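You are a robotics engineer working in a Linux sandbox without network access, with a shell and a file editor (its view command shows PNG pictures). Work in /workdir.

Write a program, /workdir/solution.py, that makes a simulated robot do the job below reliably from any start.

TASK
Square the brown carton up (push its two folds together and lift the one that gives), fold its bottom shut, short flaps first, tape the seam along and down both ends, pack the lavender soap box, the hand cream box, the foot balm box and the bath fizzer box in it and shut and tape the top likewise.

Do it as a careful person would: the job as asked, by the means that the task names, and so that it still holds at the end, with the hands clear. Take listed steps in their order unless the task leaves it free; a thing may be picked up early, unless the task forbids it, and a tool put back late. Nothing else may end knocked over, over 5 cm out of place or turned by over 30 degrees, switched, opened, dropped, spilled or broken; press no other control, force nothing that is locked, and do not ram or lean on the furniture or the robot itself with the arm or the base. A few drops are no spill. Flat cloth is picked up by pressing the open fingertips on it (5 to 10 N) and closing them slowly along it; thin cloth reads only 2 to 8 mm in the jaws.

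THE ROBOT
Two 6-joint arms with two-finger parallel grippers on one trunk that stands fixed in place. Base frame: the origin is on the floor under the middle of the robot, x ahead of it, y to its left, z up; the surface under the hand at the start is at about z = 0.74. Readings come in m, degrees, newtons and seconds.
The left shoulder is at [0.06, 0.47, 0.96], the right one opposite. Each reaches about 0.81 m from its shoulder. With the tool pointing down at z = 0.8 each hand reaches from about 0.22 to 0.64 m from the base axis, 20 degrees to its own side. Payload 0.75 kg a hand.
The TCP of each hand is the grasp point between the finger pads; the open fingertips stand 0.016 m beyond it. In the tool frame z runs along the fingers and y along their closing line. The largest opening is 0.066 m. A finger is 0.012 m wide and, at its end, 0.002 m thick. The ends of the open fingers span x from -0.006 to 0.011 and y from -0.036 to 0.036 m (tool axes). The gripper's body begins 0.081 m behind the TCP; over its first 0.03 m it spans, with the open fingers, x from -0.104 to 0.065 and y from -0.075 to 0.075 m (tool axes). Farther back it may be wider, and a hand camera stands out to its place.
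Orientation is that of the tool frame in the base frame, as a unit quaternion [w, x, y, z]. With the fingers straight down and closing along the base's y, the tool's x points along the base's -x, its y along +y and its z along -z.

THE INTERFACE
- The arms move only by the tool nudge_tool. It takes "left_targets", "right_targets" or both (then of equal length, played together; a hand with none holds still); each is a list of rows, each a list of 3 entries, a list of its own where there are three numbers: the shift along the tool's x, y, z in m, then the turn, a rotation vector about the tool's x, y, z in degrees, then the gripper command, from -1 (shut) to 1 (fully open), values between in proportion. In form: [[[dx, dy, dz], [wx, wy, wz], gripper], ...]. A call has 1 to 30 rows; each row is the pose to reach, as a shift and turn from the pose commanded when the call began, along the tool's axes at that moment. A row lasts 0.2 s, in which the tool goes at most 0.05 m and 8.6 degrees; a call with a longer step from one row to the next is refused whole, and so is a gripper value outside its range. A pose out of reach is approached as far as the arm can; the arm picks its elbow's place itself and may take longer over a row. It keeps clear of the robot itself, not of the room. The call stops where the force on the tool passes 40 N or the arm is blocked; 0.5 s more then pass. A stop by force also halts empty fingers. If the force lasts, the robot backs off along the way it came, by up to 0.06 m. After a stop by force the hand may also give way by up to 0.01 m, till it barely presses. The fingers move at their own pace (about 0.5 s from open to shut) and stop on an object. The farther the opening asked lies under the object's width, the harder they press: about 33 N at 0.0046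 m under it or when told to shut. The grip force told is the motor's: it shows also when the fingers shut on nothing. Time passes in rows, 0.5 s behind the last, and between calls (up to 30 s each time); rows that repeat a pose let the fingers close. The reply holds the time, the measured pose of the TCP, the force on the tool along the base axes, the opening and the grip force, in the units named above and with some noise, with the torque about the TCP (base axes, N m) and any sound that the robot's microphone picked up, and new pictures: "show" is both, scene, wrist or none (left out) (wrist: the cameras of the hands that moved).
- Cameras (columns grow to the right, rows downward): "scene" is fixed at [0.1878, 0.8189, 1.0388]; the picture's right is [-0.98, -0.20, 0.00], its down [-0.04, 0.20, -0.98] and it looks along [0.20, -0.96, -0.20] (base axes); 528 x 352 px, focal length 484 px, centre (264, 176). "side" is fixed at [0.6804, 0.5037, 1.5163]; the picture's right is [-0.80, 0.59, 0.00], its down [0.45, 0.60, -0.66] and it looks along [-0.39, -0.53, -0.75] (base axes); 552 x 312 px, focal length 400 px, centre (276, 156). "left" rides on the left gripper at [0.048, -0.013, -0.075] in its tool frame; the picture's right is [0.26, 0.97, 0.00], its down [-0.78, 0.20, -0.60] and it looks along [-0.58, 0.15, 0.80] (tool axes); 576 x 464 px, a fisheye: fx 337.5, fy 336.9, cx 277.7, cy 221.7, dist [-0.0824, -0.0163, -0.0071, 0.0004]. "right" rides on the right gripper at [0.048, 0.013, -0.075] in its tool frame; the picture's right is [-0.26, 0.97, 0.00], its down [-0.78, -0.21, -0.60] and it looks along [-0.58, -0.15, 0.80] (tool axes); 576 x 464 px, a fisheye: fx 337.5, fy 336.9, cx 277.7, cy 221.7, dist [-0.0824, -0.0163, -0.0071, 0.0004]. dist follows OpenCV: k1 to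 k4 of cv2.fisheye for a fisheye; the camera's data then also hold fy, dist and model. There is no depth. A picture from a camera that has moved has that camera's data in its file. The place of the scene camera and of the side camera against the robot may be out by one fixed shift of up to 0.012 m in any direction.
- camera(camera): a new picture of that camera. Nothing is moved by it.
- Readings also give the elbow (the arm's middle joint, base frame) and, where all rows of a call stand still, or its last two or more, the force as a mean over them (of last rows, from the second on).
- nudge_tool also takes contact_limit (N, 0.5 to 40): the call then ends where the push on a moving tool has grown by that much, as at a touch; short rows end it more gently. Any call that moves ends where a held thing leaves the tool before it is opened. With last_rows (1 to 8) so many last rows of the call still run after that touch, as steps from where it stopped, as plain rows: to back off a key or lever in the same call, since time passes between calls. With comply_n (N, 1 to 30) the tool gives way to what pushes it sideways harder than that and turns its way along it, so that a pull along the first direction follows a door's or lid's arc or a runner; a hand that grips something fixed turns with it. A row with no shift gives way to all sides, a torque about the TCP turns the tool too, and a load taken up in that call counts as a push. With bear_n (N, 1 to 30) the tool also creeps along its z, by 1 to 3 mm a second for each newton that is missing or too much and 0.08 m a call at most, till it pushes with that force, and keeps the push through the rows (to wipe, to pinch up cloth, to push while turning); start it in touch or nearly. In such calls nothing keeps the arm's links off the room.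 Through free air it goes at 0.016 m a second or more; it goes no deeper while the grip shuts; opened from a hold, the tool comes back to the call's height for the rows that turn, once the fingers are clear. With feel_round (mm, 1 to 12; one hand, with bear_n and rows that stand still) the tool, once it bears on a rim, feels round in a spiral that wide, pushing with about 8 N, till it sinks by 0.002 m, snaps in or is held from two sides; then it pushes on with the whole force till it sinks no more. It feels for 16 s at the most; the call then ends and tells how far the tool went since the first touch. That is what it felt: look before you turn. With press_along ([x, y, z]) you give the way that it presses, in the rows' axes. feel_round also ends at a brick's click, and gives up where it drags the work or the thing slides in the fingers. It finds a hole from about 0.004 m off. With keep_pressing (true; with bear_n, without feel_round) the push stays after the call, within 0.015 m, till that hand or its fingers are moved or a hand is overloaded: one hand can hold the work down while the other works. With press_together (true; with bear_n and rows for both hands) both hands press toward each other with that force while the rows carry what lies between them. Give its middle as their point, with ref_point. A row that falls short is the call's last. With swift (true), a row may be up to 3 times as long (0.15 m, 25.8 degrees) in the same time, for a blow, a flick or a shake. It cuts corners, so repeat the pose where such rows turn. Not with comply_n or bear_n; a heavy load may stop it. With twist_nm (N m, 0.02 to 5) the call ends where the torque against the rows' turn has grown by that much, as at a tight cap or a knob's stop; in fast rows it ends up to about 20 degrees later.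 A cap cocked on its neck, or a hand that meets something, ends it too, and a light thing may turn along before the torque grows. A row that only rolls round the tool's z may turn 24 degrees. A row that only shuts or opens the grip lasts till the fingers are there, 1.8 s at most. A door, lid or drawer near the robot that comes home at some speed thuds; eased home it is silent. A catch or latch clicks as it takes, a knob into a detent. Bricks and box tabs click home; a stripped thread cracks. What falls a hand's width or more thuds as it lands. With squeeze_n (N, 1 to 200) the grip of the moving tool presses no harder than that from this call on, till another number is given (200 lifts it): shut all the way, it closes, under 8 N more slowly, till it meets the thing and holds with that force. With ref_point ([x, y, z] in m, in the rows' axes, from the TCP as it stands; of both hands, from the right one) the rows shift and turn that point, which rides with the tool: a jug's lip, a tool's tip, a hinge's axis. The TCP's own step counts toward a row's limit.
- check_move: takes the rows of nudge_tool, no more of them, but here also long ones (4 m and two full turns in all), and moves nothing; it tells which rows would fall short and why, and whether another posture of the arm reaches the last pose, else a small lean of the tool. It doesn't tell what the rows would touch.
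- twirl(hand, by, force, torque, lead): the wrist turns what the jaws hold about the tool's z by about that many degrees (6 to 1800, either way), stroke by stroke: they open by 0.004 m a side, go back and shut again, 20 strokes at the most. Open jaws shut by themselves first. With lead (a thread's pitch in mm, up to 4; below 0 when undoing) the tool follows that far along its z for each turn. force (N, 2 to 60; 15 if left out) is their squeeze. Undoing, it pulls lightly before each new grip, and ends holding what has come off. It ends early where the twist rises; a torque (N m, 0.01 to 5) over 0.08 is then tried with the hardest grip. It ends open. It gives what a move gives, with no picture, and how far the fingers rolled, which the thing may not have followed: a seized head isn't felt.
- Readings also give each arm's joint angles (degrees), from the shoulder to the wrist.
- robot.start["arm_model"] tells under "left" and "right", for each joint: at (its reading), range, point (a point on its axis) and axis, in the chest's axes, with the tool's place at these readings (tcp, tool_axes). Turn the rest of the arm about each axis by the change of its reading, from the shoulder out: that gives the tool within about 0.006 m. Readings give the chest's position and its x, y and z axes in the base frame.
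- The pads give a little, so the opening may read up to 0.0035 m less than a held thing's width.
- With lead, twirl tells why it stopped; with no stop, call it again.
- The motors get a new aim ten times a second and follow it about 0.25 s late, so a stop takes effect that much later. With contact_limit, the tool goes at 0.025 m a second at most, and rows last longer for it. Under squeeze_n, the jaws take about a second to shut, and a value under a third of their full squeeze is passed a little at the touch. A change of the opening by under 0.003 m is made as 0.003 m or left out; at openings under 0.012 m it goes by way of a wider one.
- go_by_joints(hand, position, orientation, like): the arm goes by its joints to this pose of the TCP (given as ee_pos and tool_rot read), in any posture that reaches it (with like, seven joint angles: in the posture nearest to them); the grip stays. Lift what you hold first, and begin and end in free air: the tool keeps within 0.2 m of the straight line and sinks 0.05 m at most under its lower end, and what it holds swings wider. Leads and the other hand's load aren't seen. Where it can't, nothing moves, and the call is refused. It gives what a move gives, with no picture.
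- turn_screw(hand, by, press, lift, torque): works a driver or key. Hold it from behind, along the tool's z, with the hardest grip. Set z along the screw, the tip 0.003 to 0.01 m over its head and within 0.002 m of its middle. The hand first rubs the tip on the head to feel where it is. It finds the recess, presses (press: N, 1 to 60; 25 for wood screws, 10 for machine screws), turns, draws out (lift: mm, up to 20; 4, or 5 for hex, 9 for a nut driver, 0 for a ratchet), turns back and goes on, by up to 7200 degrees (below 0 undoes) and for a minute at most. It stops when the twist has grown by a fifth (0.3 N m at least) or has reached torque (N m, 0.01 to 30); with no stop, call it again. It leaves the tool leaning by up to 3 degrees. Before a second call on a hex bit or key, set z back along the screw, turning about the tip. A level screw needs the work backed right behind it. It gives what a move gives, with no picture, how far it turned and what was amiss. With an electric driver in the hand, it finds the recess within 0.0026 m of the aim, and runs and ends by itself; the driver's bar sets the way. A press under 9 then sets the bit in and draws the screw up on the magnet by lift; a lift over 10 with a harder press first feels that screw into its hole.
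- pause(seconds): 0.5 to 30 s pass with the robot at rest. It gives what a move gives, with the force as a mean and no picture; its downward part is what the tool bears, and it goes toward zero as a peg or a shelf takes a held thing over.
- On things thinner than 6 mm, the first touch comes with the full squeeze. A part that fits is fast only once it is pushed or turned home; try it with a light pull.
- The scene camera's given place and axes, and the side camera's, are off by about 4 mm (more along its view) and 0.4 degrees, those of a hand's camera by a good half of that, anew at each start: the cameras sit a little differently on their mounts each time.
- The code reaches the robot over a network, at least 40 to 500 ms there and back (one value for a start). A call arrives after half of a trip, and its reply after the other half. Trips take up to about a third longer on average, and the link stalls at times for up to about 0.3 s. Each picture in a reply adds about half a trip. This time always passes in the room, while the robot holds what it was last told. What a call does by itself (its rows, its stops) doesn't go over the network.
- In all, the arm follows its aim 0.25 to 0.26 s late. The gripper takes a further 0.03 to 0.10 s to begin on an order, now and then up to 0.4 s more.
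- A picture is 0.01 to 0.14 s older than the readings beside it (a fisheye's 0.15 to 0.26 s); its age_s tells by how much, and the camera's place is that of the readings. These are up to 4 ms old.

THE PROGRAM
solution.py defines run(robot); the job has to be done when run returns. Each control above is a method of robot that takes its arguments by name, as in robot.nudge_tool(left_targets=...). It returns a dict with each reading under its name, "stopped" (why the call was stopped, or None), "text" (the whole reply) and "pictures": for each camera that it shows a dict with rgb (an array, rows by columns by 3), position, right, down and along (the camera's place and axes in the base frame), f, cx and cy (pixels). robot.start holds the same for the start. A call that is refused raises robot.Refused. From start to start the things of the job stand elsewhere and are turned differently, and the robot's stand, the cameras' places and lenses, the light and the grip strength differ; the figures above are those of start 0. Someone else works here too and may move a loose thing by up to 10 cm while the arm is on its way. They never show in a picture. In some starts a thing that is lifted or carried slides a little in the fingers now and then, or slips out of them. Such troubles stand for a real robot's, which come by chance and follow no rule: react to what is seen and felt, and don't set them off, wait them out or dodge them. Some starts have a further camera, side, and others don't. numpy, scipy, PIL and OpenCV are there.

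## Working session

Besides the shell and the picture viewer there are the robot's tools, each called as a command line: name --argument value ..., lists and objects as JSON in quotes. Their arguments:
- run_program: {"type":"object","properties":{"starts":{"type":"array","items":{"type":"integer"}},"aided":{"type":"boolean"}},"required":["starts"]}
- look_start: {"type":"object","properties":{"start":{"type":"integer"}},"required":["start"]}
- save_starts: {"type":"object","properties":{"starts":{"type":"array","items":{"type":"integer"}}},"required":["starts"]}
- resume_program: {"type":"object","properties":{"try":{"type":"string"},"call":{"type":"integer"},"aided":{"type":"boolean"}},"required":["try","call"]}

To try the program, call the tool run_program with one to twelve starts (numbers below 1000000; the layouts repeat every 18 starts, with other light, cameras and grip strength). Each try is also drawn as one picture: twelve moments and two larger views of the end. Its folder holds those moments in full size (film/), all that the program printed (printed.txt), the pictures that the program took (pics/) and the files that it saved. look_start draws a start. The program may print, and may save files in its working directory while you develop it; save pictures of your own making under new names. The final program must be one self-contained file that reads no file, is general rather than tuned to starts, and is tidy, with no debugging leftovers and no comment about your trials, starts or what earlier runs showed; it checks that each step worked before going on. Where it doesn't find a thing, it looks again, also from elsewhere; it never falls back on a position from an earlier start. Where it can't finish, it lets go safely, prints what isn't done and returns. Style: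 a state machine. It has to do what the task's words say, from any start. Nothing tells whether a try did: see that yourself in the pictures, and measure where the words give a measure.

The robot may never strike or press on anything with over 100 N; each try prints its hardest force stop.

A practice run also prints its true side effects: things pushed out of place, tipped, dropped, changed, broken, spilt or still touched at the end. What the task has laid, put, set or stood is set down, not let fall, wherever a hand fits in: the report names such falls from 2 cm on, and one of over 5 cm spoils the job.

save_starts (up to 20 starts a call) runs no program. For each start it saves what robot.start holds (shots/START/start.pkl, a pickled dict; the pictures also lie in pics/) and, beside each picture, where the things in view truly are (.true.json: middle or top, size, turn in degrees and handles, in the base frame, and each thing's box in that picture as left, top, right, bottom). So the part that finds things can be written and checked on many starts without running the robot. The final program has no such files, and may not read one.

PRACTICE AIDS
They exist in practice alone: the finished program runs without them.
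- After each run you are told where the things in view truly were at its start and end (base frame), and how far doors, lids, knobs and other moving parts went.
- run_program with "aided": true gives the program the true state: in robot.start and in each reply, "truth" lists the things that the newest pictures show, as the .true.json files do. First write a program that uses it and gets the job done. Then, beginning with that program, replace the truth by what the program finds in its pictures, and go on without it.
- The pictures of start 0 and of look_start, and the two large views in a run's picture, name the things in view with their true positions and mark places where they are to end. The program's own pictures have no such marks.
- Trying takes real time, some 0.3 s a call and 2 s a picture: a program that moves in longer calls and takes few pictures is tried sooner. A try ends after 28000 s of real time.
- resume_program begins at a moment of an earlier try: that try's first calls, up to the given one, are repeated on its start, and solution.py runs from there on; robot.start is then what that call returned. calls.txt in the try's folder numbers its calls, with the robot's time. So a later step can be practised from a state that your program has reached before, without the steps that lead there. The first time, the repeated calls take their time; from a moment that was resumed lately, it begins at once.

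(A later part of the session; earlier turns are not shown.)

```bash
cd /workdir; cat src/25_space.py src/60_carton.py src/61_touches.py
```

```text
# --------------------------------------------------------------- free space

def block_points(low, high, spacing=0.025):
    """Points on the faces of a block."""
    axes = [np.linspace(a, b, 2 + int((b - a) / spacing)) for a, b in zip(low, high)]
    points = np.stack(np.meshgrid(*axes), -1).reshape(-1, 3)
    return points[np.any((points == low) | (points == high), axis=1)]


def corners_of(low, high):
    return np.array(list(product(*zip(low, high))), float)


class Block:
    """An obstacle: a block between two corners in a frame."""

    def __init__(self, frame, low, high):
        self.to_local, self.low, self.high = frame.inv(), np.array(low, float), np.array(high, float)

    def distance(self, points):
        local = self.to_local @ points
        beyond = np.maximum(self.low - local, local - self.high)
        return (np.linalg.norm(np.maximum(beyond, 0), axis=-1) + np.minimum(beyond.max(-1), 0)).min()


TABLE_TOP = Block(Pose(), (-1, -2, 0), (2, 2, TABLE))
STAND = Block(Pose(), (-0.4, -0.62, 0), (0.165, 0.62, 0.83))
HAND_BODY = np.vstack([block_points(*corners) for corners in (
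    ((-0.017, -0.075, -0.1), (0.026, 0.075, -0.072)), ((0.03, -0.022, -0.085), (0.065, 0.022, -0.065)),
    ((-0.104, -0.03, -0.125), (-0.05, 0.03, -0.083)), ((-0.035, -0.035, -0.2), (0.035, 0.035, -0.1)))])


def hand_points(opening):
    """Points on a hand with its fingers this far apart, in the tool frame."""
    finger = [(x, side * (opening / 2 + y), z)
              for t in np.linspace(0, 1, 4) for x in (-0.002 - 0.023 * t, 0.010 + 0.022 * t)
              for y in (0, 0.002 + 0.022 * t) for z in [0.016 - 0.066 * t] for side in (-1, 1)]
    return np.vstack([finger, HAND_BODY])


def limb_points(arm, q):
    """Points on the middle line of the upper arm and the forearm."""
    elbow, wrist, _ = links(arm.hand, q)
    t = np.linspace(0, 1, 8)[:, None]
    return np.vstack([SHOULDER[arm.hand] + t[3:] * (elbow - SHOULDER[arm.hand]), elbow + t * (wrist - elbow)])


class Space:
    """What one arm, with what it carries, has to keep clear of."""

    def __init__(self, arm, blocks, points, other=None):
        self.arm, self.blocks, self.points = arm, blocks, points
        self.other = other and (cKDTree(other.target @ np.vstack([hand_points(other.opening), other.load])),
                                cKDTree(limb_points(other, other.q)))

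    def room(self, q):
        """The least distance to anything at these joint angles."""
        if joint_margin(q) < 6:
            return -1.0
        hand, limbs = self.arm.place(q) @ self.points, limb_points(self.arm, q)
        gaps = [min(block.distance(hand), block.distance(limbs) - 0.035) for block in self.blocks]
        gaps.append(np.hypot(*(hand[hand[:, 2] < 1.05] - SHOULDER[self.arm.hand])[:, :2].T).min(initial=1) - 0.09)
        gaps.append(np.linalg.norm(hand[::4, None] - limbs[None, :4], axis=-1).min() - 0.05)
        if self.other:
            for tree, thick in zip(self.other, (0.015, 0.05)):
                gaps += [tree.query(hand)[0].min() - thick, tree.query(limbs)[0].min() - thick - 0.035]
        return min(gaps)

    def passable(self, a, b, margins):
        """Whether the way by the joints from a to b keeps margins that may be less near its two ends."""
        count = 2 + int(np.abs(b - a).max() / 3)
        for t in sorted(np.linspace(0, 1, count), key=lambda t: abs(t - 0.5)):
            steps = np.array([t, 1 - t]) * (count - 1)
            if self.room(a + t * (b - a)) < min(0.025, *(np.array(margins) + 0.002 * steps)):
                return False
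        return True

    def route(self, goal):
        """Postures that lead to the goal, or None."""
        arm, start = self.arm, self.arm.q

        def leaving(q, back, height):
            """Draw back along the fingers, then go up."""
            drawn = arm.place(q) @ Pose((0, 0, -back))
            return [arm.solve(drawn, q), arm.solve(drawn.shifted(0, 0, height), q)]

        exits = ((0, 0), (0, 0.05), (0.03, 0), (0, 0.12), (0.03, 0.08), (0, 0.2))
        outs, ins = ([leaving(q, *exit) for exit in exits] for q in (start, goal))
        ways = [a + b[::-1] for a in outs for b in ins]
        ways += [outs[RANDOM.integers(5)] + [(start + goal) / 2 + RANDOM.normal(0, 22, 6) - (0, 20, 0, 0, 0, 0)]
                 + ins[RANDOM.integers(5)][::-1] for _ in range(200)]
        for way in ways:
            if any(q is None for q in way):
                continue
            stops = [start] + [q for q, before in zip(way + [goal], [start] + way) if np.abs(q - before).max() > 0.2]
            margins = [min(0.025, self.room(q) - 0.003) for q in stops]
            if min(margins) >= min(margins[0], margins[-1], 0.012) and all(
                    self.passable(*stops[i:i + 2], margins[i:i + 2]) for i in range(len(stops) - 1)):
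                return stops[1:] or [goal]
        return None


def comfort(track):
    """How well postures keep off the joints' stops, a stretched elbow and a straight wrist: under 0 is too near."""
    if any(q is None for q in track) or np.abs(np.diff(track, axis=0)).max(initial=0) > 70:
        return -1.0
    return min(min((joint_margin(q) - 6) / 6, (q[2] - 22) / 16, (abs(q[4]) - 12) / 4) for q in track)


def best_track(arm, poses):
    """The joint angles through a row of poses in the better of the wrist's two postures; None if neither will do."""
    q, tracks = arm.solve(poses[0]), []
    if q is None:
        return None
    for near in sorted((q, np.r_[q[:3], wrap(q[3] + 180), -q[4], wrap(q[5] + 180)]), key=lambda q: abs(q[3])):
        track = []
        for pose in poses:
            near = arm.solve(pose, near)
            if near is None:
                return None
            track.append(near)
        if comfort(track) >= 0:
            tracks.append(track)
    return max(tracks, key=lambda track: min(comfort(track), 1) - np.abs(track)[:, 3].max() / 90, default=None)


def by_distance(places, origin):
    return sorted(places, key=lambda place: np.linalg.norm(place.p - origin.p) + 0.002 * abs(wrap(place.yaw - origin.yaw)))


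def easiest(options, ease):
    """The first option with an ease of 1 or more, else the one with the most; None if none is over 0."""
    best, most = None, 0
    for option in options:
        value = ease(option)
        if value >= 1:
            return option
        if value > most:
            best, most = option, value
    return best


def slide_way(start, goal, room):
    """Places through which a thing can be slid from start to goal with room all round; None if there are none."""
    least = min(0.012, room(start) - 0.004, room(goal) - 0.004)
    for spread in np.linspace(0, 0.07, 150):
        stops = [start, moved(start.toward(goal, RANDOM.uniform(0, 1) ** 2), *RANDOM.normal(0, spread, 2), 0), goal]
        way = [a.toward(b, t) for a, b in zip(stops, stops[1:]) for t in np.linspace(0, 1, 6)[1:]]
        if all(room(place) > least for place in way):
            return way
    return None


# ------------------------------------------------------ the squared carton
# Its frame, the rim, lies in the middle of the opening that is worked on: z points out of it, x along the length.
# Flaps 0 and 2 are the long ones, at +y and -y; 1 and 3 the short ones, at -x and +x. Their angles grow inward.

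BODY, FLOOR = vec(0.1035, 0.0735, 0.101), -0.0955
ON_FLAPS, ON_BOTTOM = 0.1715, 0.1045  # from the rim to the carton's other end


class Carton:
    def __init__(self, rim, depth, angles=(0, 0, 0, 0), skew=0.0):
        self.rim, self.depth, self.angles, self.skew = rim, depth, np.array(angles, float), skew

    def at(self, rim):
        return Carton(rim, self.depth, self.angles)

    def facing(self, yaw):
        """The same carton, its frame turned half round if that is nearer to a yaw."""
        if abs(wrap(self.rim.yaw - yaw)) <= 90:
            return self
        return Carton(self.rim @ Pose(R=rot_z(180)), self.depth, np.roll(self.angles, 2))

    def hinge(self, k):
        """A flap's frame in the rim's: x along its hinge, z toward its edge, y out of its outer face."""
        return Pose(R=rot_z(90 * k)) @ Pose((0, LENGTH / 2, -BOARD) if k % 2 else (0, WIDTH / 2, 0), rot_x(self.angles[k]))

    def pieces(self):
        """The long walls, the end walls and the flaps, each as a frame in the rim's and two corners."""
        return ([(Pose(), (-LENGTH / 2, -BODY[1], -self.depth), (LENGTH / 2, BODY[1], 0)),
                 (Pose(), (-BODY[0], -WIDTH / 2, BOARD - self.depth), (BODY[0], WIDTH / 2, -BOARD))]
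                + [(self.hinge(k), (-half, 0, 0), (half, BOARD, FLAP)) for k, half in enumerate((0.097, 0.067) * 2)])

    def parts(self):
        c, s = cos_sin(self.skew)
        sheared = self.rim @ Pose((0, (c - 1) * BODY[1], 0), np.array([[1, s, 0], [0, c, 0], [0, 0, 1]]))
        return [sheared @ (frame @ corners_of(low, high)) for frame, low, high in self.pieces()]

    def points(self):
        return self.rim @ np.vstack([frame @ block_points(low, high, 0.04) for frame, low, high in self.pieces()])

    def blocks(self):
        return [Block(self.rim @ frame, low, high) for frame, low, high in self.pieces()]

    def fit(self, views, skew=3.0):
        """The carton near this one that best fits the views, the share of its outline that does, and that outline's length."""
        def varied(x):
            return Carton(moved(self.rim, *x[:3]), self.depth, self.angles + x[4:], self.skew + x[3])

        x, share, count = fit_outline(views, is_card, lambda x: varied(x).parts(), vec(0.015, 0.015, 6, skew, 10, 10, 10, 10))
        return varied(x), share, count

    def search(self, views, skew=3.0):
        """Like fit, for a carton that may stand anywhere near by."""
        middle = self.rim @ vec(0, 0, -self.depth / 2)
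        grid = plan_grid(on_table(*middle[:2], 0), 0.36, 0.006, middle[2] - TABLE)
        evidence = np.mean([view.sample(view.evidence(is_card), grid) for view in views], axis=0)
        place = match_plan(evidence, grid, [self.parts()[0] - middle], range(-90, 90, 6))[0]
        rim = place @ Pose(-middle * (1, 1, 0) - (0, 0, TABLE)) @ self.rim
        tries = [Carton(moved(rim, x, y, yaw), self.depth, self.angles, self.skew).fit(views, skew)
                 for x, y, yaw in ((0, 0, 0), (0.025, 0, 0), (0, 0.025, 0), (0, -0.025, 0), (0, 0, 25), (0, 0, -25))]
        return max(tries, key=lambda fit: fit[1])

    def pinch(self, k, lean, roll, bend):
        """The tool pose, in the rim's frame, that holds a flap by its edge and bends it a little."""
        return self.hinge(k) @ Pose(R=rot_x(bend)) @ Pose((0, BOARD / 2, FLAP - 0.011), aim(0, lean, roll))


def lying(skew):
    """The bottom's rim in the frame of the flat carton, when that has been opened to within so much of square."""
    return Pose((BODY[1] * cos_sin(skew)[1], -BODY[2] / 2, BODY[1]), rot_x(90))


def standing(place, depth):
    """The rim of a carton that stands at a place on the table."""
    return Pose((*place.p[:2], TABLE + depth), rot_z(place.yaw))


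def tumbled(carton, axle, R, lift):
    """The rim of a carton that is turned about a point of its own, which stays over its place, just off the table."""
    rim = placed(axle, R, carton.rim @ axle)
    return rim.shifted(0, 0, TABLE + lift - np.vstack(carton.at(rim).parts())[:, 2].min())


# ------------------------------------------------------------ the touches
# Each function gives the touch of one hand in one piece of work, for some stage of that work. A plan is a list of
# (hand, points of the hand, poses): the poses that the work takes a hand through, for finding a place to do it in.

BACK_CORNER, FRONT_CORNER = vec(-0.002, 0, 0.016), vec(0.010, 0, 0.016)
SIDE = {"left": -1, "right": 1}


def both(touch, frame, *stages):
    return [[touch(frame, hand, *stage) for stage in stages] for hand in HANDS]


def plan_for(openings, paths):
    return [(hand, hand_points(opening), path) for hand, opening, path in zip(HANDS, openings, paths)]


def foremost(R, direction):
    """The corner of a fingertip that meets a surface first."""
    return max((BACK_CORNER, FRONT_CORNER), key=lambda corner: (R @ corner) @ direction)


def dragging(way, point, R, force):
    """A shut hand comes down on a point of a thing, presses on it and takes it along a way."""
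    spots = [place @ point for place in way]
    pulls = [vec(0, 0, -force) + 0.35 * force * unit(b - a + 1e-9) for a, b in zip(spots, spots[1:])]
    return ([Touch(Pose(), FINGERTIP, R, spots[0] + (0, 0, 0.065)), Touch(Pose(), FINGERTIP, R, spots[0] + (0, 0, 0.008)),
             Touch(Pose(), FINGERTIP, R, spots[0], (0, 0, -force))]
            + [Touch(Pose(), FINGERTIP, R, spot, pull) for spot, pull in zip(spots[1:], pulls)])


# Squaring, in the flat carton's frame. `near` is where the left hand has found the near fold.

def backstop(flat, x, z, push=0, press=0):
    """The left fingertips behind the near fold."""
    return Touch(flat, (0.004, -0.002, 0.016), aim(0, 41, -90), (x, 0, z), (push, 0, -press))


def poke(flat, x, z, push=0, press=0):
    """The right fingertips against the far fold."""
    return Touch(flat, BACK_CORNER, aim(180, 36), (x, 0, z), (-push, 0, -press))


def far_fold(near, angle):
    """The far fold's x and z when the end walls stand at an angle."""
    return vec(near + LENGTH, BOARD) + WIDTH * np.array(cos_sin(angle))


def lift_fold(flat, near, angle, force):
    at = far_fold(near, angle)
    return poke(flat, *at, *force * unit(at - (near, BOARD)))


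UPPER_FINGER = vec(0.004, 0.034, 0.016)


def straddle(flat, near, angle, push=0, press=0, back=0.0, up=0.0):
    """The right hand astride the far fold, one finger on top of the carton."""
    x, z = far_fold(near, angle) + (back - np.interp(angle, (68, 90), (0.071, 0.058)), BOARD + up)
    return Touch(flat, UPPER_FINGER, aim(180, 22, 90), (x, 0, z), (-push, 0, -press))


def squaring_plan(flat):
    left = [backstop(flat, x, z) for x, z in ((-0.109, 0.04), (-0.112, 0.003), (-0.085, 0.003), (-0.16, 0.09))]
    right = [poke(flat, 0.248, 0.04), poke(flat, 0.25, 0.007)] + [lift_fold(flat, -0.09, a, 0) for a in (30, 60, 90, 35)]
    return plan_for((SHUT, OPEN), (left, right))


def straightening_plan(flat, first):
    left = [backstop(flat, x, z) for x, z in ((-0.125, 0.03), (NEAR_FOLD, 0.003), (-0.16, 0.09))]
    right = [straddle(flat, NEAR_FOLD, first, back=0.025, up=0.05)] + [straddle(flat, NEAR_FOLD, a) for a in (first, 94, 115, 136)]
    return plan_for((SHUT, OPEN), (left, right))


SWING_BEND = -15


def swinging_up(carton, goal):
    """The rims through which the lying carton swings up to stand at a place, bottom upward."""
    axle = vec(0, 0, -BODY[2] / 2)
    shift, turn = (goal.p - carton.rim @ axle) * (1, 1, 0), wrap(goal.yaw - carton.rim.yaw)
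    rims = [tumbled(carton, axle, rot_z(t * turn) @ carton.rim.R @ rot_x(-90 * t), 0.015).shifted(t * shift)
            for t in np.linspace(0, 1, 8)[1:]]
    return [carton.rim] + rims + [rims[-1].shifted(0, 0, -0.017)]


def pinching_plans(carton, hands, flaps, rims, bend=0):
    """The ways to take the carton by a flap and lead it through some rims. The flap may be bent at first."""
    back, blocks = Pose((0, 0, -0.036)), carton.blocks()
    for lean, k, roll, hand in product((15, -15, 0, -30, 30, -42, 42), flaps, (180, 0), hands):
        path = [rim @ carton.pinch(k, lean, roll, part) for rim, part in zip(rims, np.linspace(bend, 0, len(rims)))]
        if all(block.distance(path[0] @ HAND_BODY) > 0.01 for block in blocks):
            yield [(hand, hand_points(OPEN), [path[0] @ back] + path + [path[-1] @ back])]


# The flaps, in the rim's frame, which has its x toward the robot and so its y toward the robot's right.

def crease(carton, hand, angle, radius, opening, off=0.0, force=0):
    """One finger pushes a short flap in; the other stays outside the wall, so that shutting them creases it."""
    end, (c, s) = -SIDE[hand], cos_sin(angle)
    lean, aside = (18, 0.02) if max(carton.angles[::2]) < -45 else (10, -0.018)
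    R, normal = aim(90 + 90 * end, np.interp(angle, (0, 90), (10, 5)), 90) @ rot_y(-lean), vec(end * c, 0, s)
    at = vec(end * (LENGTH / 2 - radius * s), aside * np.sign(R[1, 0]), radius * c - BOARD) + (0.0045 + off) * normal
    return Touch(carton.rim, (0, -end * np.sign(R[0, 1]) * opening / 2, 0.016), R, at, -force * normal)


def creasing_plan(carton):
    return plan_for((0.054, 0.054), both(crease, carton, (0, 0.08, 0.054, 0.012), (0, 0.055, 0.054), (90, 0.04, 0.054),
                                         (150, 0.035, 0.02)))


def fold(rim, hand, angle, radius, off=0.0, force=0):
    """The fingertips push a long flap over from its outer side."""
    side, (c, s) = SIDE[hand], cos_sin(angle)
    R, normal = aim(90 if side < 0 else -55, np.interp(angle, (-80, -20), (60, 42))), vec(0, side * c, s)
    if side > 0:
        radius = min(radius, np.interp(angle, (45, 90), (0.1, 0.035)))
    at = vec(0.062 if side < 0 else 0.035, side * (WIDTH / 2 - radius * s), radius * c) + (BOARD + off) * normal
    return Touch(rim, foremost(R, -normal), R, at, -force * normal)


def hold_seam(rim, twist, tip, force):
    """The open left hand turns about one fingertip till the other stands on the second long flap."""
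    R, finger = rot_z(twist) @ rot_y(-tip) @ aim(90, 42), vec(0, 0.034, 0)
    point = FRONT_CORNER + finger * (tip > 0)
    return Touch(rim, point, R, vec(0.028, -0.027, BOARD) + R @ (point - FRONT_CORNER - finger), (0, 0, -force))


def hold_down(rim, height, force=0):
    """The left hand on the carton's edge, beside the way of the tape gun."""
    return Touch(rim, FRONT_CORNER, aim(90, 48), (0, -0.06, BOARD + height), (0, 0, -force))


def folding_plan(rim, first):
    left, right = both(fold, rim, (first, 0.1, 0.015), (first, 0.055, 0.015), (max(first, 0), 0.055), (90, 0.043))
    held = hold_seam(rim, 42, 0, 0)
    left += [hold_seam(rim, 21, 0, 0), held, held.shifted(0, 0, 0.07), held.toward(hold_down(rim, 0.06), 0.5), hold_down(rim, 0)]
    return plan_for((OPEN, SHUT), (left, right))


def spread(rim, hand, angle, radius=0.05, off=0.0, force=0):
    """The fingertips push a long flap outward from its inner side."""
    side, (c, s) = SIDE[hand], cos_sin(angle)
    normal = vec(0, side * c, -s)
    corner = BACK_CORNER + (0.012 * np.clip((angle - 90) / 30, 0, 1), 0, 0)
    at = vec(0, side * (WIDTH / 2 + radius * s), radius * c) - (0.001 + off) * normal
    return Touch(rim, corner, aim(-90 * side, 15, 180), at, force * normal)


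def spreading_plan(rim):
    return plan_for((OPEN, OPEN), both(spread, rim, (0, 0.105, 0.012), (0,), (90,), (150,)))


FLIP_AXLE = vec(0, 0, -0.0425)


def flipped(carton, angle, lift):
    return tumbled(carton, FLIP_AXLE, carton.rim.R @ rot_y(-angle), lift)


def flip(carton, hand, angle, lift, gap=0.0, force=0):
    """The carton is squeezed between the hands; it turns on the left fingertip as the right hand rolls."""
    side, rim = SIDE[hand], flipped(carton, angle, lift)
    if hand == "left":
        rim, R = placed(FLIP_AXLE, carton.rim.R, rim @ FLIP_AXLE), aim(90, 55)
    else:
        R = np.array([[0.0, -1, 0], [0, 0, -1], [1, 0, 0]]) @ rot_z(20) @ rot_y(np.interp(angle, (60, 180), (5, 35)))
    return Touch(rim, BACK_CORNER, R, FLIP_AXLE + (0, side * (BODY[1] + gap), 0), (0, -side * force, 0))


def flipping_plan(carton):
    return plan_for((SHUT, OPEN), both(flip, carton, (0, 0, 0.03), *[(a, 0.02) for a in range(0, 181, 45)], (180, 0, 0.04)))
```

```bash
cd /workdir; cat src/65_gun.py src/70_bench.py
```

```text
# ------------------------------------------------------------ the tape gun
# Its frame lies on the table under its middle, x from the handle to the roller. It is taken by the handle from above;
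# when lifted it swivels in the fingers by a fixed angle. Upright, its weight twists it a little in the jaws.

ROLLER, ROLLER_RADIUS = vec(0.1415, -0.0505, 0.029), 0.012
GUN_WEIGHT, GUN_MIDDLE, GUN_HANDLE, HANDLE_WIDTH = 4.5, vec(0.02, 0, 0.029), vec(-0.05, -0.018, 0.029), 0.022
GUN_PARTS = [((-0.154, -0.03, 0.01), (-0.03, -0.007, 0.048)), ((-0.02, -0.047, 0), (0.09, 0.063, 0.058)),
             ((0.09, -0.063, 0), (0.154, -0.025, 0.058))]
GUN_GRASP = placed(FINGERTIP, aim(0), (-0.061, -0.018, 0))
GUN_PIVOT = vec(-0.06, -0.018, 0.012)
GUN_HOLD = Pose(GUN_PIVOT, rot_y(-32)) @ Pose(-GUN_PIVOT) @ GUN_GRASP
GUN_LOAD = GUN_HOLD.inv() @ np.vstack([block_points(*part, 0.03) for part in GUN_PARTS])
END_WALL, SEAM = BODY[0] + ROLLER_RADIUS, BOARD + ROLLER_RADIUS
ALL_AXES, ALONG_TOP, ALONG_WALL = vec(1, 1, 1), vec(1, 1, 0), vec(0, 1, 1)


def drum(x, y, radius, low, high):
    return np.array([(x + radius * c, y + radius * s, z) for c, s in map(cos_sin, range(0, 360, 15)) for z in (low, high)])


GUN_SHAPE = [np.array([(x, -0.018 + sy * y, 0.0295 + sz * z) for x in (-0.1535, -0.033)
                       for y, z in ((0.011, 0.0125), (0.007, 0.0165)) for sy in (-1, 1) for sz in (-1, 1)]),
             drum(0.035, 0.008, 0.054, 0.005, 0.055), drum(0.14, -0.052, ROLLER_RADIUS, 0.005, 0.053)]


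def fit_gun(views, guess):
    """The gun's place on the table near a guess, and the share of its outline that fits."""
    x, share, count = fit_outline(views, is_not_mat, lambda x: [moved(guess, *x) @ part for part in GUN_SHAPE], vec(0.02, 0.02, 8))
    return moved(guess, *x), share * (count > 50)


def spot_gun(view):
    """The gun's place, found by its red handle, and the share of its outline that fits."""
    grid, handle = plan_grid(on_table(0.42, -0.52, 0), 0.32, 0.004, 0.035), GUN_SHAPE[0].mean(0) * (1, 1, 0)
    place = match_plan(view.sample(view.evidence(is_red), grid), grid, [GUN_SHAPE[0] - handle], range(0, 180, 4))[0]
    return max((fit_gun([view], place @ Pose(R=rot_z(turn)) @ Pose(-handle)) for turn in (0, 180)), key=lambda fit: fit[1])


def gun_hand(rim, x, z, lean):
    """The tool pose that sets the roller at x, z in the rim's frame, the gun leaning forward by so much."""
    upright = np.array([[1.0, 0, 0], [0, 0, 1], [0, -1, 0]])
    gun = rim @ placed(ROLLER, upright @ rot_z(90 + lean), (x, 0, z))
    return gun @ Pose(GUN_HANDLE, rot_z(7.5 * cos_sin(lean)[1])) @ Pose(-GUN_HANDLE) @ GUN_HOLD


class Stroke:
    """Leads the gun's roller along the seam through stations (x, z, lean, push along x, push along z)."""

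    def __init__(self, rig, rim, station):
        self.rig, self.arm, self.rim = rig, rig.right, rim
        self.roller, self.middle = GUN_HOLD.inv() @ ROLLER, GUN_HOLD.inv() @ GUN_MIDDLE
        self.station, self.extra = np.array(station, float), np.zeros(3)
        self.q = self.arm.solve(gun_hand(rim, *station[:3]), self.arm.q)
        self.heard, self.width = "", self.arm.width

    def posture(self, station):
        """Joint angles that put the roller in place and, near a straight wrist, give up a little of the gun's bearing."""
        wanted, last = gun_hand(self.rim, *station[:3]), self.q

        def misfit(q):
            tool = self.arm.place(q)
            return np.r_[(tool @ self.roller - wanted @ self.roller) / 0.0003, to_rotvec(wanted.R.T @ tool.R) / 3,
                         (q - last) / vec(30, 30, 30, 2.5, 30, 30)]

        self.q = least_squares(misfit, last).x
        push = self.rim.R @ (vec(station[3], 0, station[4]) + self.extra)
        return self.q + self.arm.give(self.q, vec(0, 0, GUN_WEIGHT), self.middle) + self.arm.give(self.q, push, self.roller)

    def run(self, *stations, speed=0.025):
        track = []
        for station in map(np.array, stations):
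            step = np.abs(station - self.station)
            count = int(np.ceil(max(np.hypot(*step[:2]) / speed / ROW_TIME, step[2] / 12 / ROW_TIME, step[3:].max() / 2, 1)))
            track += [self.posture(self.station + (station - self.station) * (i + 1) / count) for i in range(count)]
            self.station = station.astype(float)
        stopped = self.rig.play({"right": [(q, SHUT) for q in track + track[-1:]]})
        self.heard += " ".join(re.findall(r"heard: .*", self.arm.reply["text"]))
        if stopped:
            raise Trouble(f"the tape gun was stopped: {stopped}")

    def error(self):
        """From where the roller is to where it should be, in the rim's frame."""
        return self.rim.R.T @ (gun_hand(self.rim, *self.station[:3]) @ self.roller - self.arm.pose @ self.roller)

    def twist(self):
        """How far the handle forces the jaws apart, which it does from about 2 N across the gun."""
        return self.arm.width - self.width

    def correct(self, free, within=0.004):
        """Push against whatever holds the roller off its station along the free axes."""
        for _ in range(4):
            error = self.error() * free
            if np.abs(error).max() < within:
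                return
            stiffness = self.rim.R.T @ self.arm.stiffness(self.roller) @ self.rim.R
            self.extra = np.clip(self.extra + 0.7 * (stiffness @ error) * free, -8, 8)
            self.run(self.station)


def taping_plan(rim):
    """The stroke in two runs, since the wrist passes through straight as the gun leans forward."""
    upright = ((-0.15, -0.03, -3), (-END_WALL, -0.04, -3), (-END_WALL, SEAM, -3), (0, SEAM, -3), (0.09, SEAM, -3))
    leaning = ((0.135, -0.02, 66), (END_WALL, -0.04, 66))
    return [("right", np.vstack([hand_points(HANDLE_WIDTH), GUN_LOAD]), [gun_hand(rim, *station) for station in run])
            for run in (upright, leaning)]


# ----------------------------------------------------------- the workbench

PARKED = {"left": Pose((0.30, 0.42, 1.06), aim(0)), "right": Pose((0.30, -0.45, 1.06), aim(0))}
LOW_THINGS = Block(Pose(), (-1, -2, 0), (2, 2, TABLE + 0.06))


class Workbench(Rig):
    """The arms with what is known of the things on the table, and the ways to find, reach and shift these."""

    def __init__(self, robot):
        super().__init__(robot)
        self.table = self.flat = self.carton = self.tray = self.gun = None
        self.boxes, self.views, self.sightings = {}, [], []

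    # Keeping clear.

    def obstacles(self, *without):
        """All that is not in a hand. Until the small things have been found, one layer stands for them."""
        if self.gun is None:
            return [STAND, self.table, LOW_THINGS]
        things = {name: [Block(place, *box_block(BOXES[name]))] for name, place in self.boxes.items()}
        things["tray"] = [Block(self.tray, *TRAY_BLOCK)]
        things["tape gun"] = [Block(self.gun, *part) for part in GUN_PARTS]
        things["carton"] = self.carton.blocks() if self.carton else [Block(self.flat, *FLAT_BLOCK)]
        without += (self.left.holds, self.right.holds)
        return [STAND, self.table] + [block for name, blocks in things.items() if name not in without for block in blocks]

    def clearance(self, points, *without):
        return min(block.distance(points) for block in self.obstacles(*without))

    def ease(self, plan, *without, besides=()):
        """How comfortably a plan can be carried out: 1 is ample, 0 is not at all."""
        tracks = []
        for hand, _, poses in plan:
            tracks.append(best_track(self.arms[hand], poses))
            if tracks[-1] is None:
                return 0.0
        blocks, least = self.obstacles(*without) + list(besides), min(1.0, *map(comfort, tracks))
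        for (hand, points, _), track in zip(plan, tracks):
            for q in track:
                least = min(least, Space(self.arms[hand], blocks, points).room(q) / 0.015)
                if least <= 0:
                    return 0.0
        return least

    def space(self, hand):
        arm = self.arms[hand]
        return Space(arm, [TABLE_TOP] + self.obstacles(), np.vstack([hand_points(arm.opening), arm.load]), self.arms[OTHER[hand]])

    def travel(self, hand, goal):
        """Bring an arm round all obstacles into a posture. An idle other arm makes way if it has to."""
        route = self.space(hand).route(goal)
        other = self.arms[OTHER[hand]]
        if not route and not other.holds and other.target.gap(PARKED[other.hand])[0] > 0.02:
            self.park(other.hand)
            route = self.space(hand).route(goal)
        expect(route, f"the {hand} hand finds no way to {np.round(self.arms[hand].place(goal).p, 3)}")
        expect(not self.swing(hand, route), f"the {hand} hand met something on its way")

    def go(self, hand, poses, opening=None):
        """Bring a hand to the first of these poses, in a posture that reaches the others too."""
        track = best_track(self.arms[hand], poses)
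        expect(track, f"the {hand} hand cannot reach {np.round(poses[0].p, 3)}")
        if opening is not None and opening != self.arms[hand].opening:
            self.grip(hand, opening, 2)
        self.travel(hand, track[0])

    def park(self, hand):
        self.go(hand, [PARKED[hand]])

    def rise(self, *hands, height=0.06):
        """Stop pressing and go straight up."""
        self.move(**{hand: [self.arms[hand].pose, self.arms[hand].pose.shifted(0, 0, height)] for hand in hands}, speed=0.08)

    def work(self, touch, frame, *stages, **options):
        """Take both hands through some stages of a piece of work."""
        self.move(*both(touch, frame, *stages), **options)

    # Finding things.

    def inspect(self, hand, points, count=1):
        """Pictures of some points from different sides, taken with little travel."""
        arm, views = self.arms[hand], []
        if arm.opening != OPEN:
            self.grip(hand, OPEN, 2)
        postures = viewing_postures(self.space(hand), points, (0.23, 0.38), 30, 0.75)
        while postures and len(views) < count:
            self.travel(hand, min(postures, key=lambda q: np.abs(q - arm.q).max()))
            views.append(self.look(hand))
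            postures = [q for q in postures if np.linalg.norm(arm.place(q).p - arm.target.p) > 0.1]
        return views

    def sight(self, hand, name, count):
        """Look at the flat carton or the tray from several postures. Returns how many of the looks told its place."""
        shape, sight = {"flat": (flat_edges()[0][::6], sight_flat), "tray": (TRAY_SHAPE, sight_tray)}[name]
        place, found = getattr(self, name), 0
        self.grip(hand, OPEN, 1)
        space = self.space(hand)
        for q in telling_tour(space, viewing_postures(space, place @ shape, (0.21, 0.35), 70), count + 4):
            self.travel(hand, q)
            view = self.look(hand)
            self.views.append(view)
            camera = sight(view, place)
            if camera is not None:
                self.sightings.append(Sighting(hand, view.joints, view.mount, camera, name))
                found += 1
            if found == count:
                break
        self.park(hand)
        return found

    def forget(self, name):
        """The flat carton or the tray no longer lies where it was sighted."""
        self.sightings = [s._replace(place=f"{name} until {len(self.sightings)}") if s.place == name else s
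                          for s in self.sightings]

    def learn(self):
        """Work out the arms' errors, and where the flat carton and the tray lie, from all sightings so far."""
        self.sightings, (errors, places, _) = explain(self.sightings)
        for hand, arm in self.arms.items():
            arm.q = arm.q + errors[hand][:6] - arm.errors[:6]
            arm.errors = errors[hand]
        for view in self.views:
            view.pose = true_camera(view.hand, view.joints, view.mount, errors[view.hand])
        self.flat, self.tray = places.get("flat", self.flat), places.get("tray", self.tray)

    def find_tray(self, views):
        guess = max((spot_tray(view, self.tray.p, 0.3) for view in views), key=lambda found: found[1])[0]
        guess = moved(guess, 0, 0, 180 * (abs(wrap(guess.yaw - self.tray.yaw)) > 90))
        x, share, _ = fit_outline(views, is_not_mat, lambda x: [moved(guess, *x) @ TRAY_SHAPE], vec(0.02, 0.02, 6), crisp=False)
        expect(share > 0.4, "the tray does not show")
        self.tray = moved(guess, *x)

    def find_boxes(self, views, names):
        """Find these boxes on the tray or round it, with more pictures if need be."""
        for name in names:
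            for reach in (0.17, 0.3, 0.4):
                place, score = find_box(views, BOXES[name], self.tray.p, reach, self.table)
                if score > 0.25:
                    break
                views = self.inspect("left", self.tray @ TRAY_SHAPE, 3)
            expect(score > 0.25, f"the {name} does not show")
            self.boxes[name] = place

    def find_gun(self, views):
        """Find the tape gun in these pictures or in new ones."""
        for _ in range(3):
            place, share = max(map(spot_gun, views), key=lambda found: found[1], default=(None, 0))
            if share > 0.4:
                self.gun = fit_gun(views, place)[0]
                return
            views = self.inspect("right", (self.gun or on_table(0.44, -0.52, 0)) @ np.vstack(GUN_SHAPE), 2)
        raise Trouble("the tape gun does not show")

    def find_carton(self, skew=3.0):
        """Measure the opened carton with two pictures, from the hands that are free."""
        hands = [hand for hand in HANDS if not self.arms[hand].holds]
        for _ in range(3):
            views = [view for hand in hands for view in self.inspect(hand, self.carton.points(), 2 // len(hands))]
            carton, share, _ = self.carton.fit(views, skew)
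            if share < 0.55:
                carton, share, _ = self.carton.search(views, skew)
            if share > 0.45:
                self.carton = carton
                return
        raise Trouble("the carton does not stand as it should")

    def check_carton(self, *hands):
        """Make sure that the carton has stayed in its place while the hands were on their way."""
        carton, share, count = self.carton.fit([self.look(hand) for hand in hands])
        expect(count < 30 or share > 0.3 and carton.rim.gap(self.carton.rim)[0] < 0.012, "the carton has been moved")

    # Shifting things.

    def slide(self, way, grips, force, *without):
        """Press on a thing and take it along a way. grips: for each hand, points on the thing and tool axes to choose from.

        Returns False, with nothing moved, if a hand cannot follow the way."""
        paths = {hand: easiest((dragging(way, point, R, force) for point, R in choices),
                               lambda path: self.ease([(hand, hand_points(SHUT), path)], *without))
                 for hand, choices in grips.items()}
        if not all(paths.values()):
            return False
        for hand, path in paths.items():
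            self.go(hand, path, SHUT)
        self.move(**{hand: path[1] for hand, path in paths.items()}, speed=0.06)
        self.settle(*paths)
        self.move(**{hand: path[2] for hand, path in paths.items()}, speed=0.025, hold=1)
        self.move(**{hand: path[3:] for hand, path in paths.items()}, speed=0.06, turn=20, hold=1)
        self.rise(*paths, height=0.07)
        return True

    def slide_tray(self, goal):
        """Slide the tray, with what is on it, by a fingertip near its middle."""
        own = ("tray", *self.boxes)
        way = slide_way(self.tray, goal, lambda place: self.clearance(place @ block_points(*TRAY_BLOCK), *own))
        expect(way, "there is no way to slide the tray")
        boxes = [Block(place, *box_block(BOXES[name])) for name, place in self.boxes.items()]
        spots = sorted(product(np.arange(-0.07, 0.071, 0.005), np.arange(-0.04, 0.041, 0.005), [TRAY_FLOOR]), key=np.linalg.norm)
        fingers = hand_points(SHUT)
        for hand, gap in product(HANDS, (0.008, 0.004)):
            axes = [aim(heading, 8, roll) for heading in (SIDE[hand] * 45, SIDE[hand] * 90, 0) for roll in (90, -90, 180)]
            grips = ((spot, R) for spot in spots for R in axes
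                     if all(box.distance(placed(FINGERTIP, R, self.tray @ spot) @ fingers) > gap for box in boxes))
            if self.slide(way, {hand: islice(grips, 60)}, 12, *own):
                self.boxes = {name: goal @ self.tray.inv() @ place for name, place in self.boxes.items()}
                self.tray = goal
                return
        raise Trouble("neither hand can slide the tray")

    def pinch(self, hands, flaps, rims, bend=0):
        """Take the carton by a flap, lead it through some rims and let go. Returns False if no hand can."""
        plan = easiest(pinching_plans(self.carton, hands, flaps, rims, bend), lambda plan: self.ease(plan, "carton"))
        if not plan:
            return False
        hand, _, path = plan[0]
        arm = self.arms[hand]
        self.park(OTHER[hand])
        self.go(hand, path, OPEN)
        self.check_carton(hand)
        self.move(**{hand: path[1]}, speed=0.05)
        self.settle(hand, within=0.003)
        self.grip(hand, SHUT)
        expect(arm.width > 0.0005, "the fingers missed the flap")
        stopped = self.move(**{hand: path[2:-1]}, speed=0.07, turn=22, hold=1)
        self.grip(hand, OPEN, 3)
        self.move(**{hand: arm.target @ Pose((0, 0, -0.036))}, speed=0.06)
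        expect(not stopped, f"moving the carton was stopped: {stopped}")
        self.carton = self.carton.at(standing(rims[-1], self.carton.depth))
        return True

    def carton_room(self, rim):
        """How well the carton would stand there: 1 is well on the table and clear of everything."""
        carton = self.carton.at(rim)
        return min(self.table.depth([rim.p]) / 0.01 - 5, self.clearance(carton.points(), "carton") / 0.015)

    def carry_carton(self, goal):
        """Take the carton by a flap to a place, or as far toward it as one grip reaches."""
        carton, loaded = self.carton, len(self.boxes) < len(BOXES)
        way = slide_way(carton.rim, goal, lambda rim: self.clearance(carton.at(rim).points(), "carton"))
        expect(way, "there is no way for the carton")
        upright = [k for k in range(4) if abs(carton.angles[k]) < 30]
        for count in (10, 8, 6, 4, 2):
            lifted = [rim.shifted(0, 0, 0.002 if loaded else 0.008) for rim in [carton.rim] + way[:count]]
            if self.pinch(HANDS, upright, [carton.rim] + lifted + [way[count - 1].shifted(0, 0, -0.001)]):
                return
        raise Trouble("neither hand can move the carton")

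    def place_carton(self, ease, best, turns=range(-20, 21, 5)):
        """Unless ease(carton) is good where it stands, bring the carton to the nearest place to the best one where it is."""
        def worth(rim):
            value = ease(self.carton.at(rim))
            return value > 0 and min(value, self.carton_room(rim))

        self.carton = self.carton.facing(best.yaw)
        if worth(self.carton.rim) > 0.6:
            return
        places = [moved(best, x, y, yaw) for x in np.arange(-0.09, 0.1, 0.01) for y in np.arange(-0.1, 0.1, 0.0125) for yaw in turns]
        goal = easiest((standing(place, self.carton.depth) for place in by_distance(places, best)), worth)
        expect(goal, "there is no place on the table for the next step")
        for _ in range(4):
            self.carry_carton(goal)
            self.find_carton()
            self.carton = self.carton.facing(best.yaw)
            if worth(self.carton.rim) > 0.3 * worth(goal):
                return
        raise Trouble("the carton could not be brought to its place")
```

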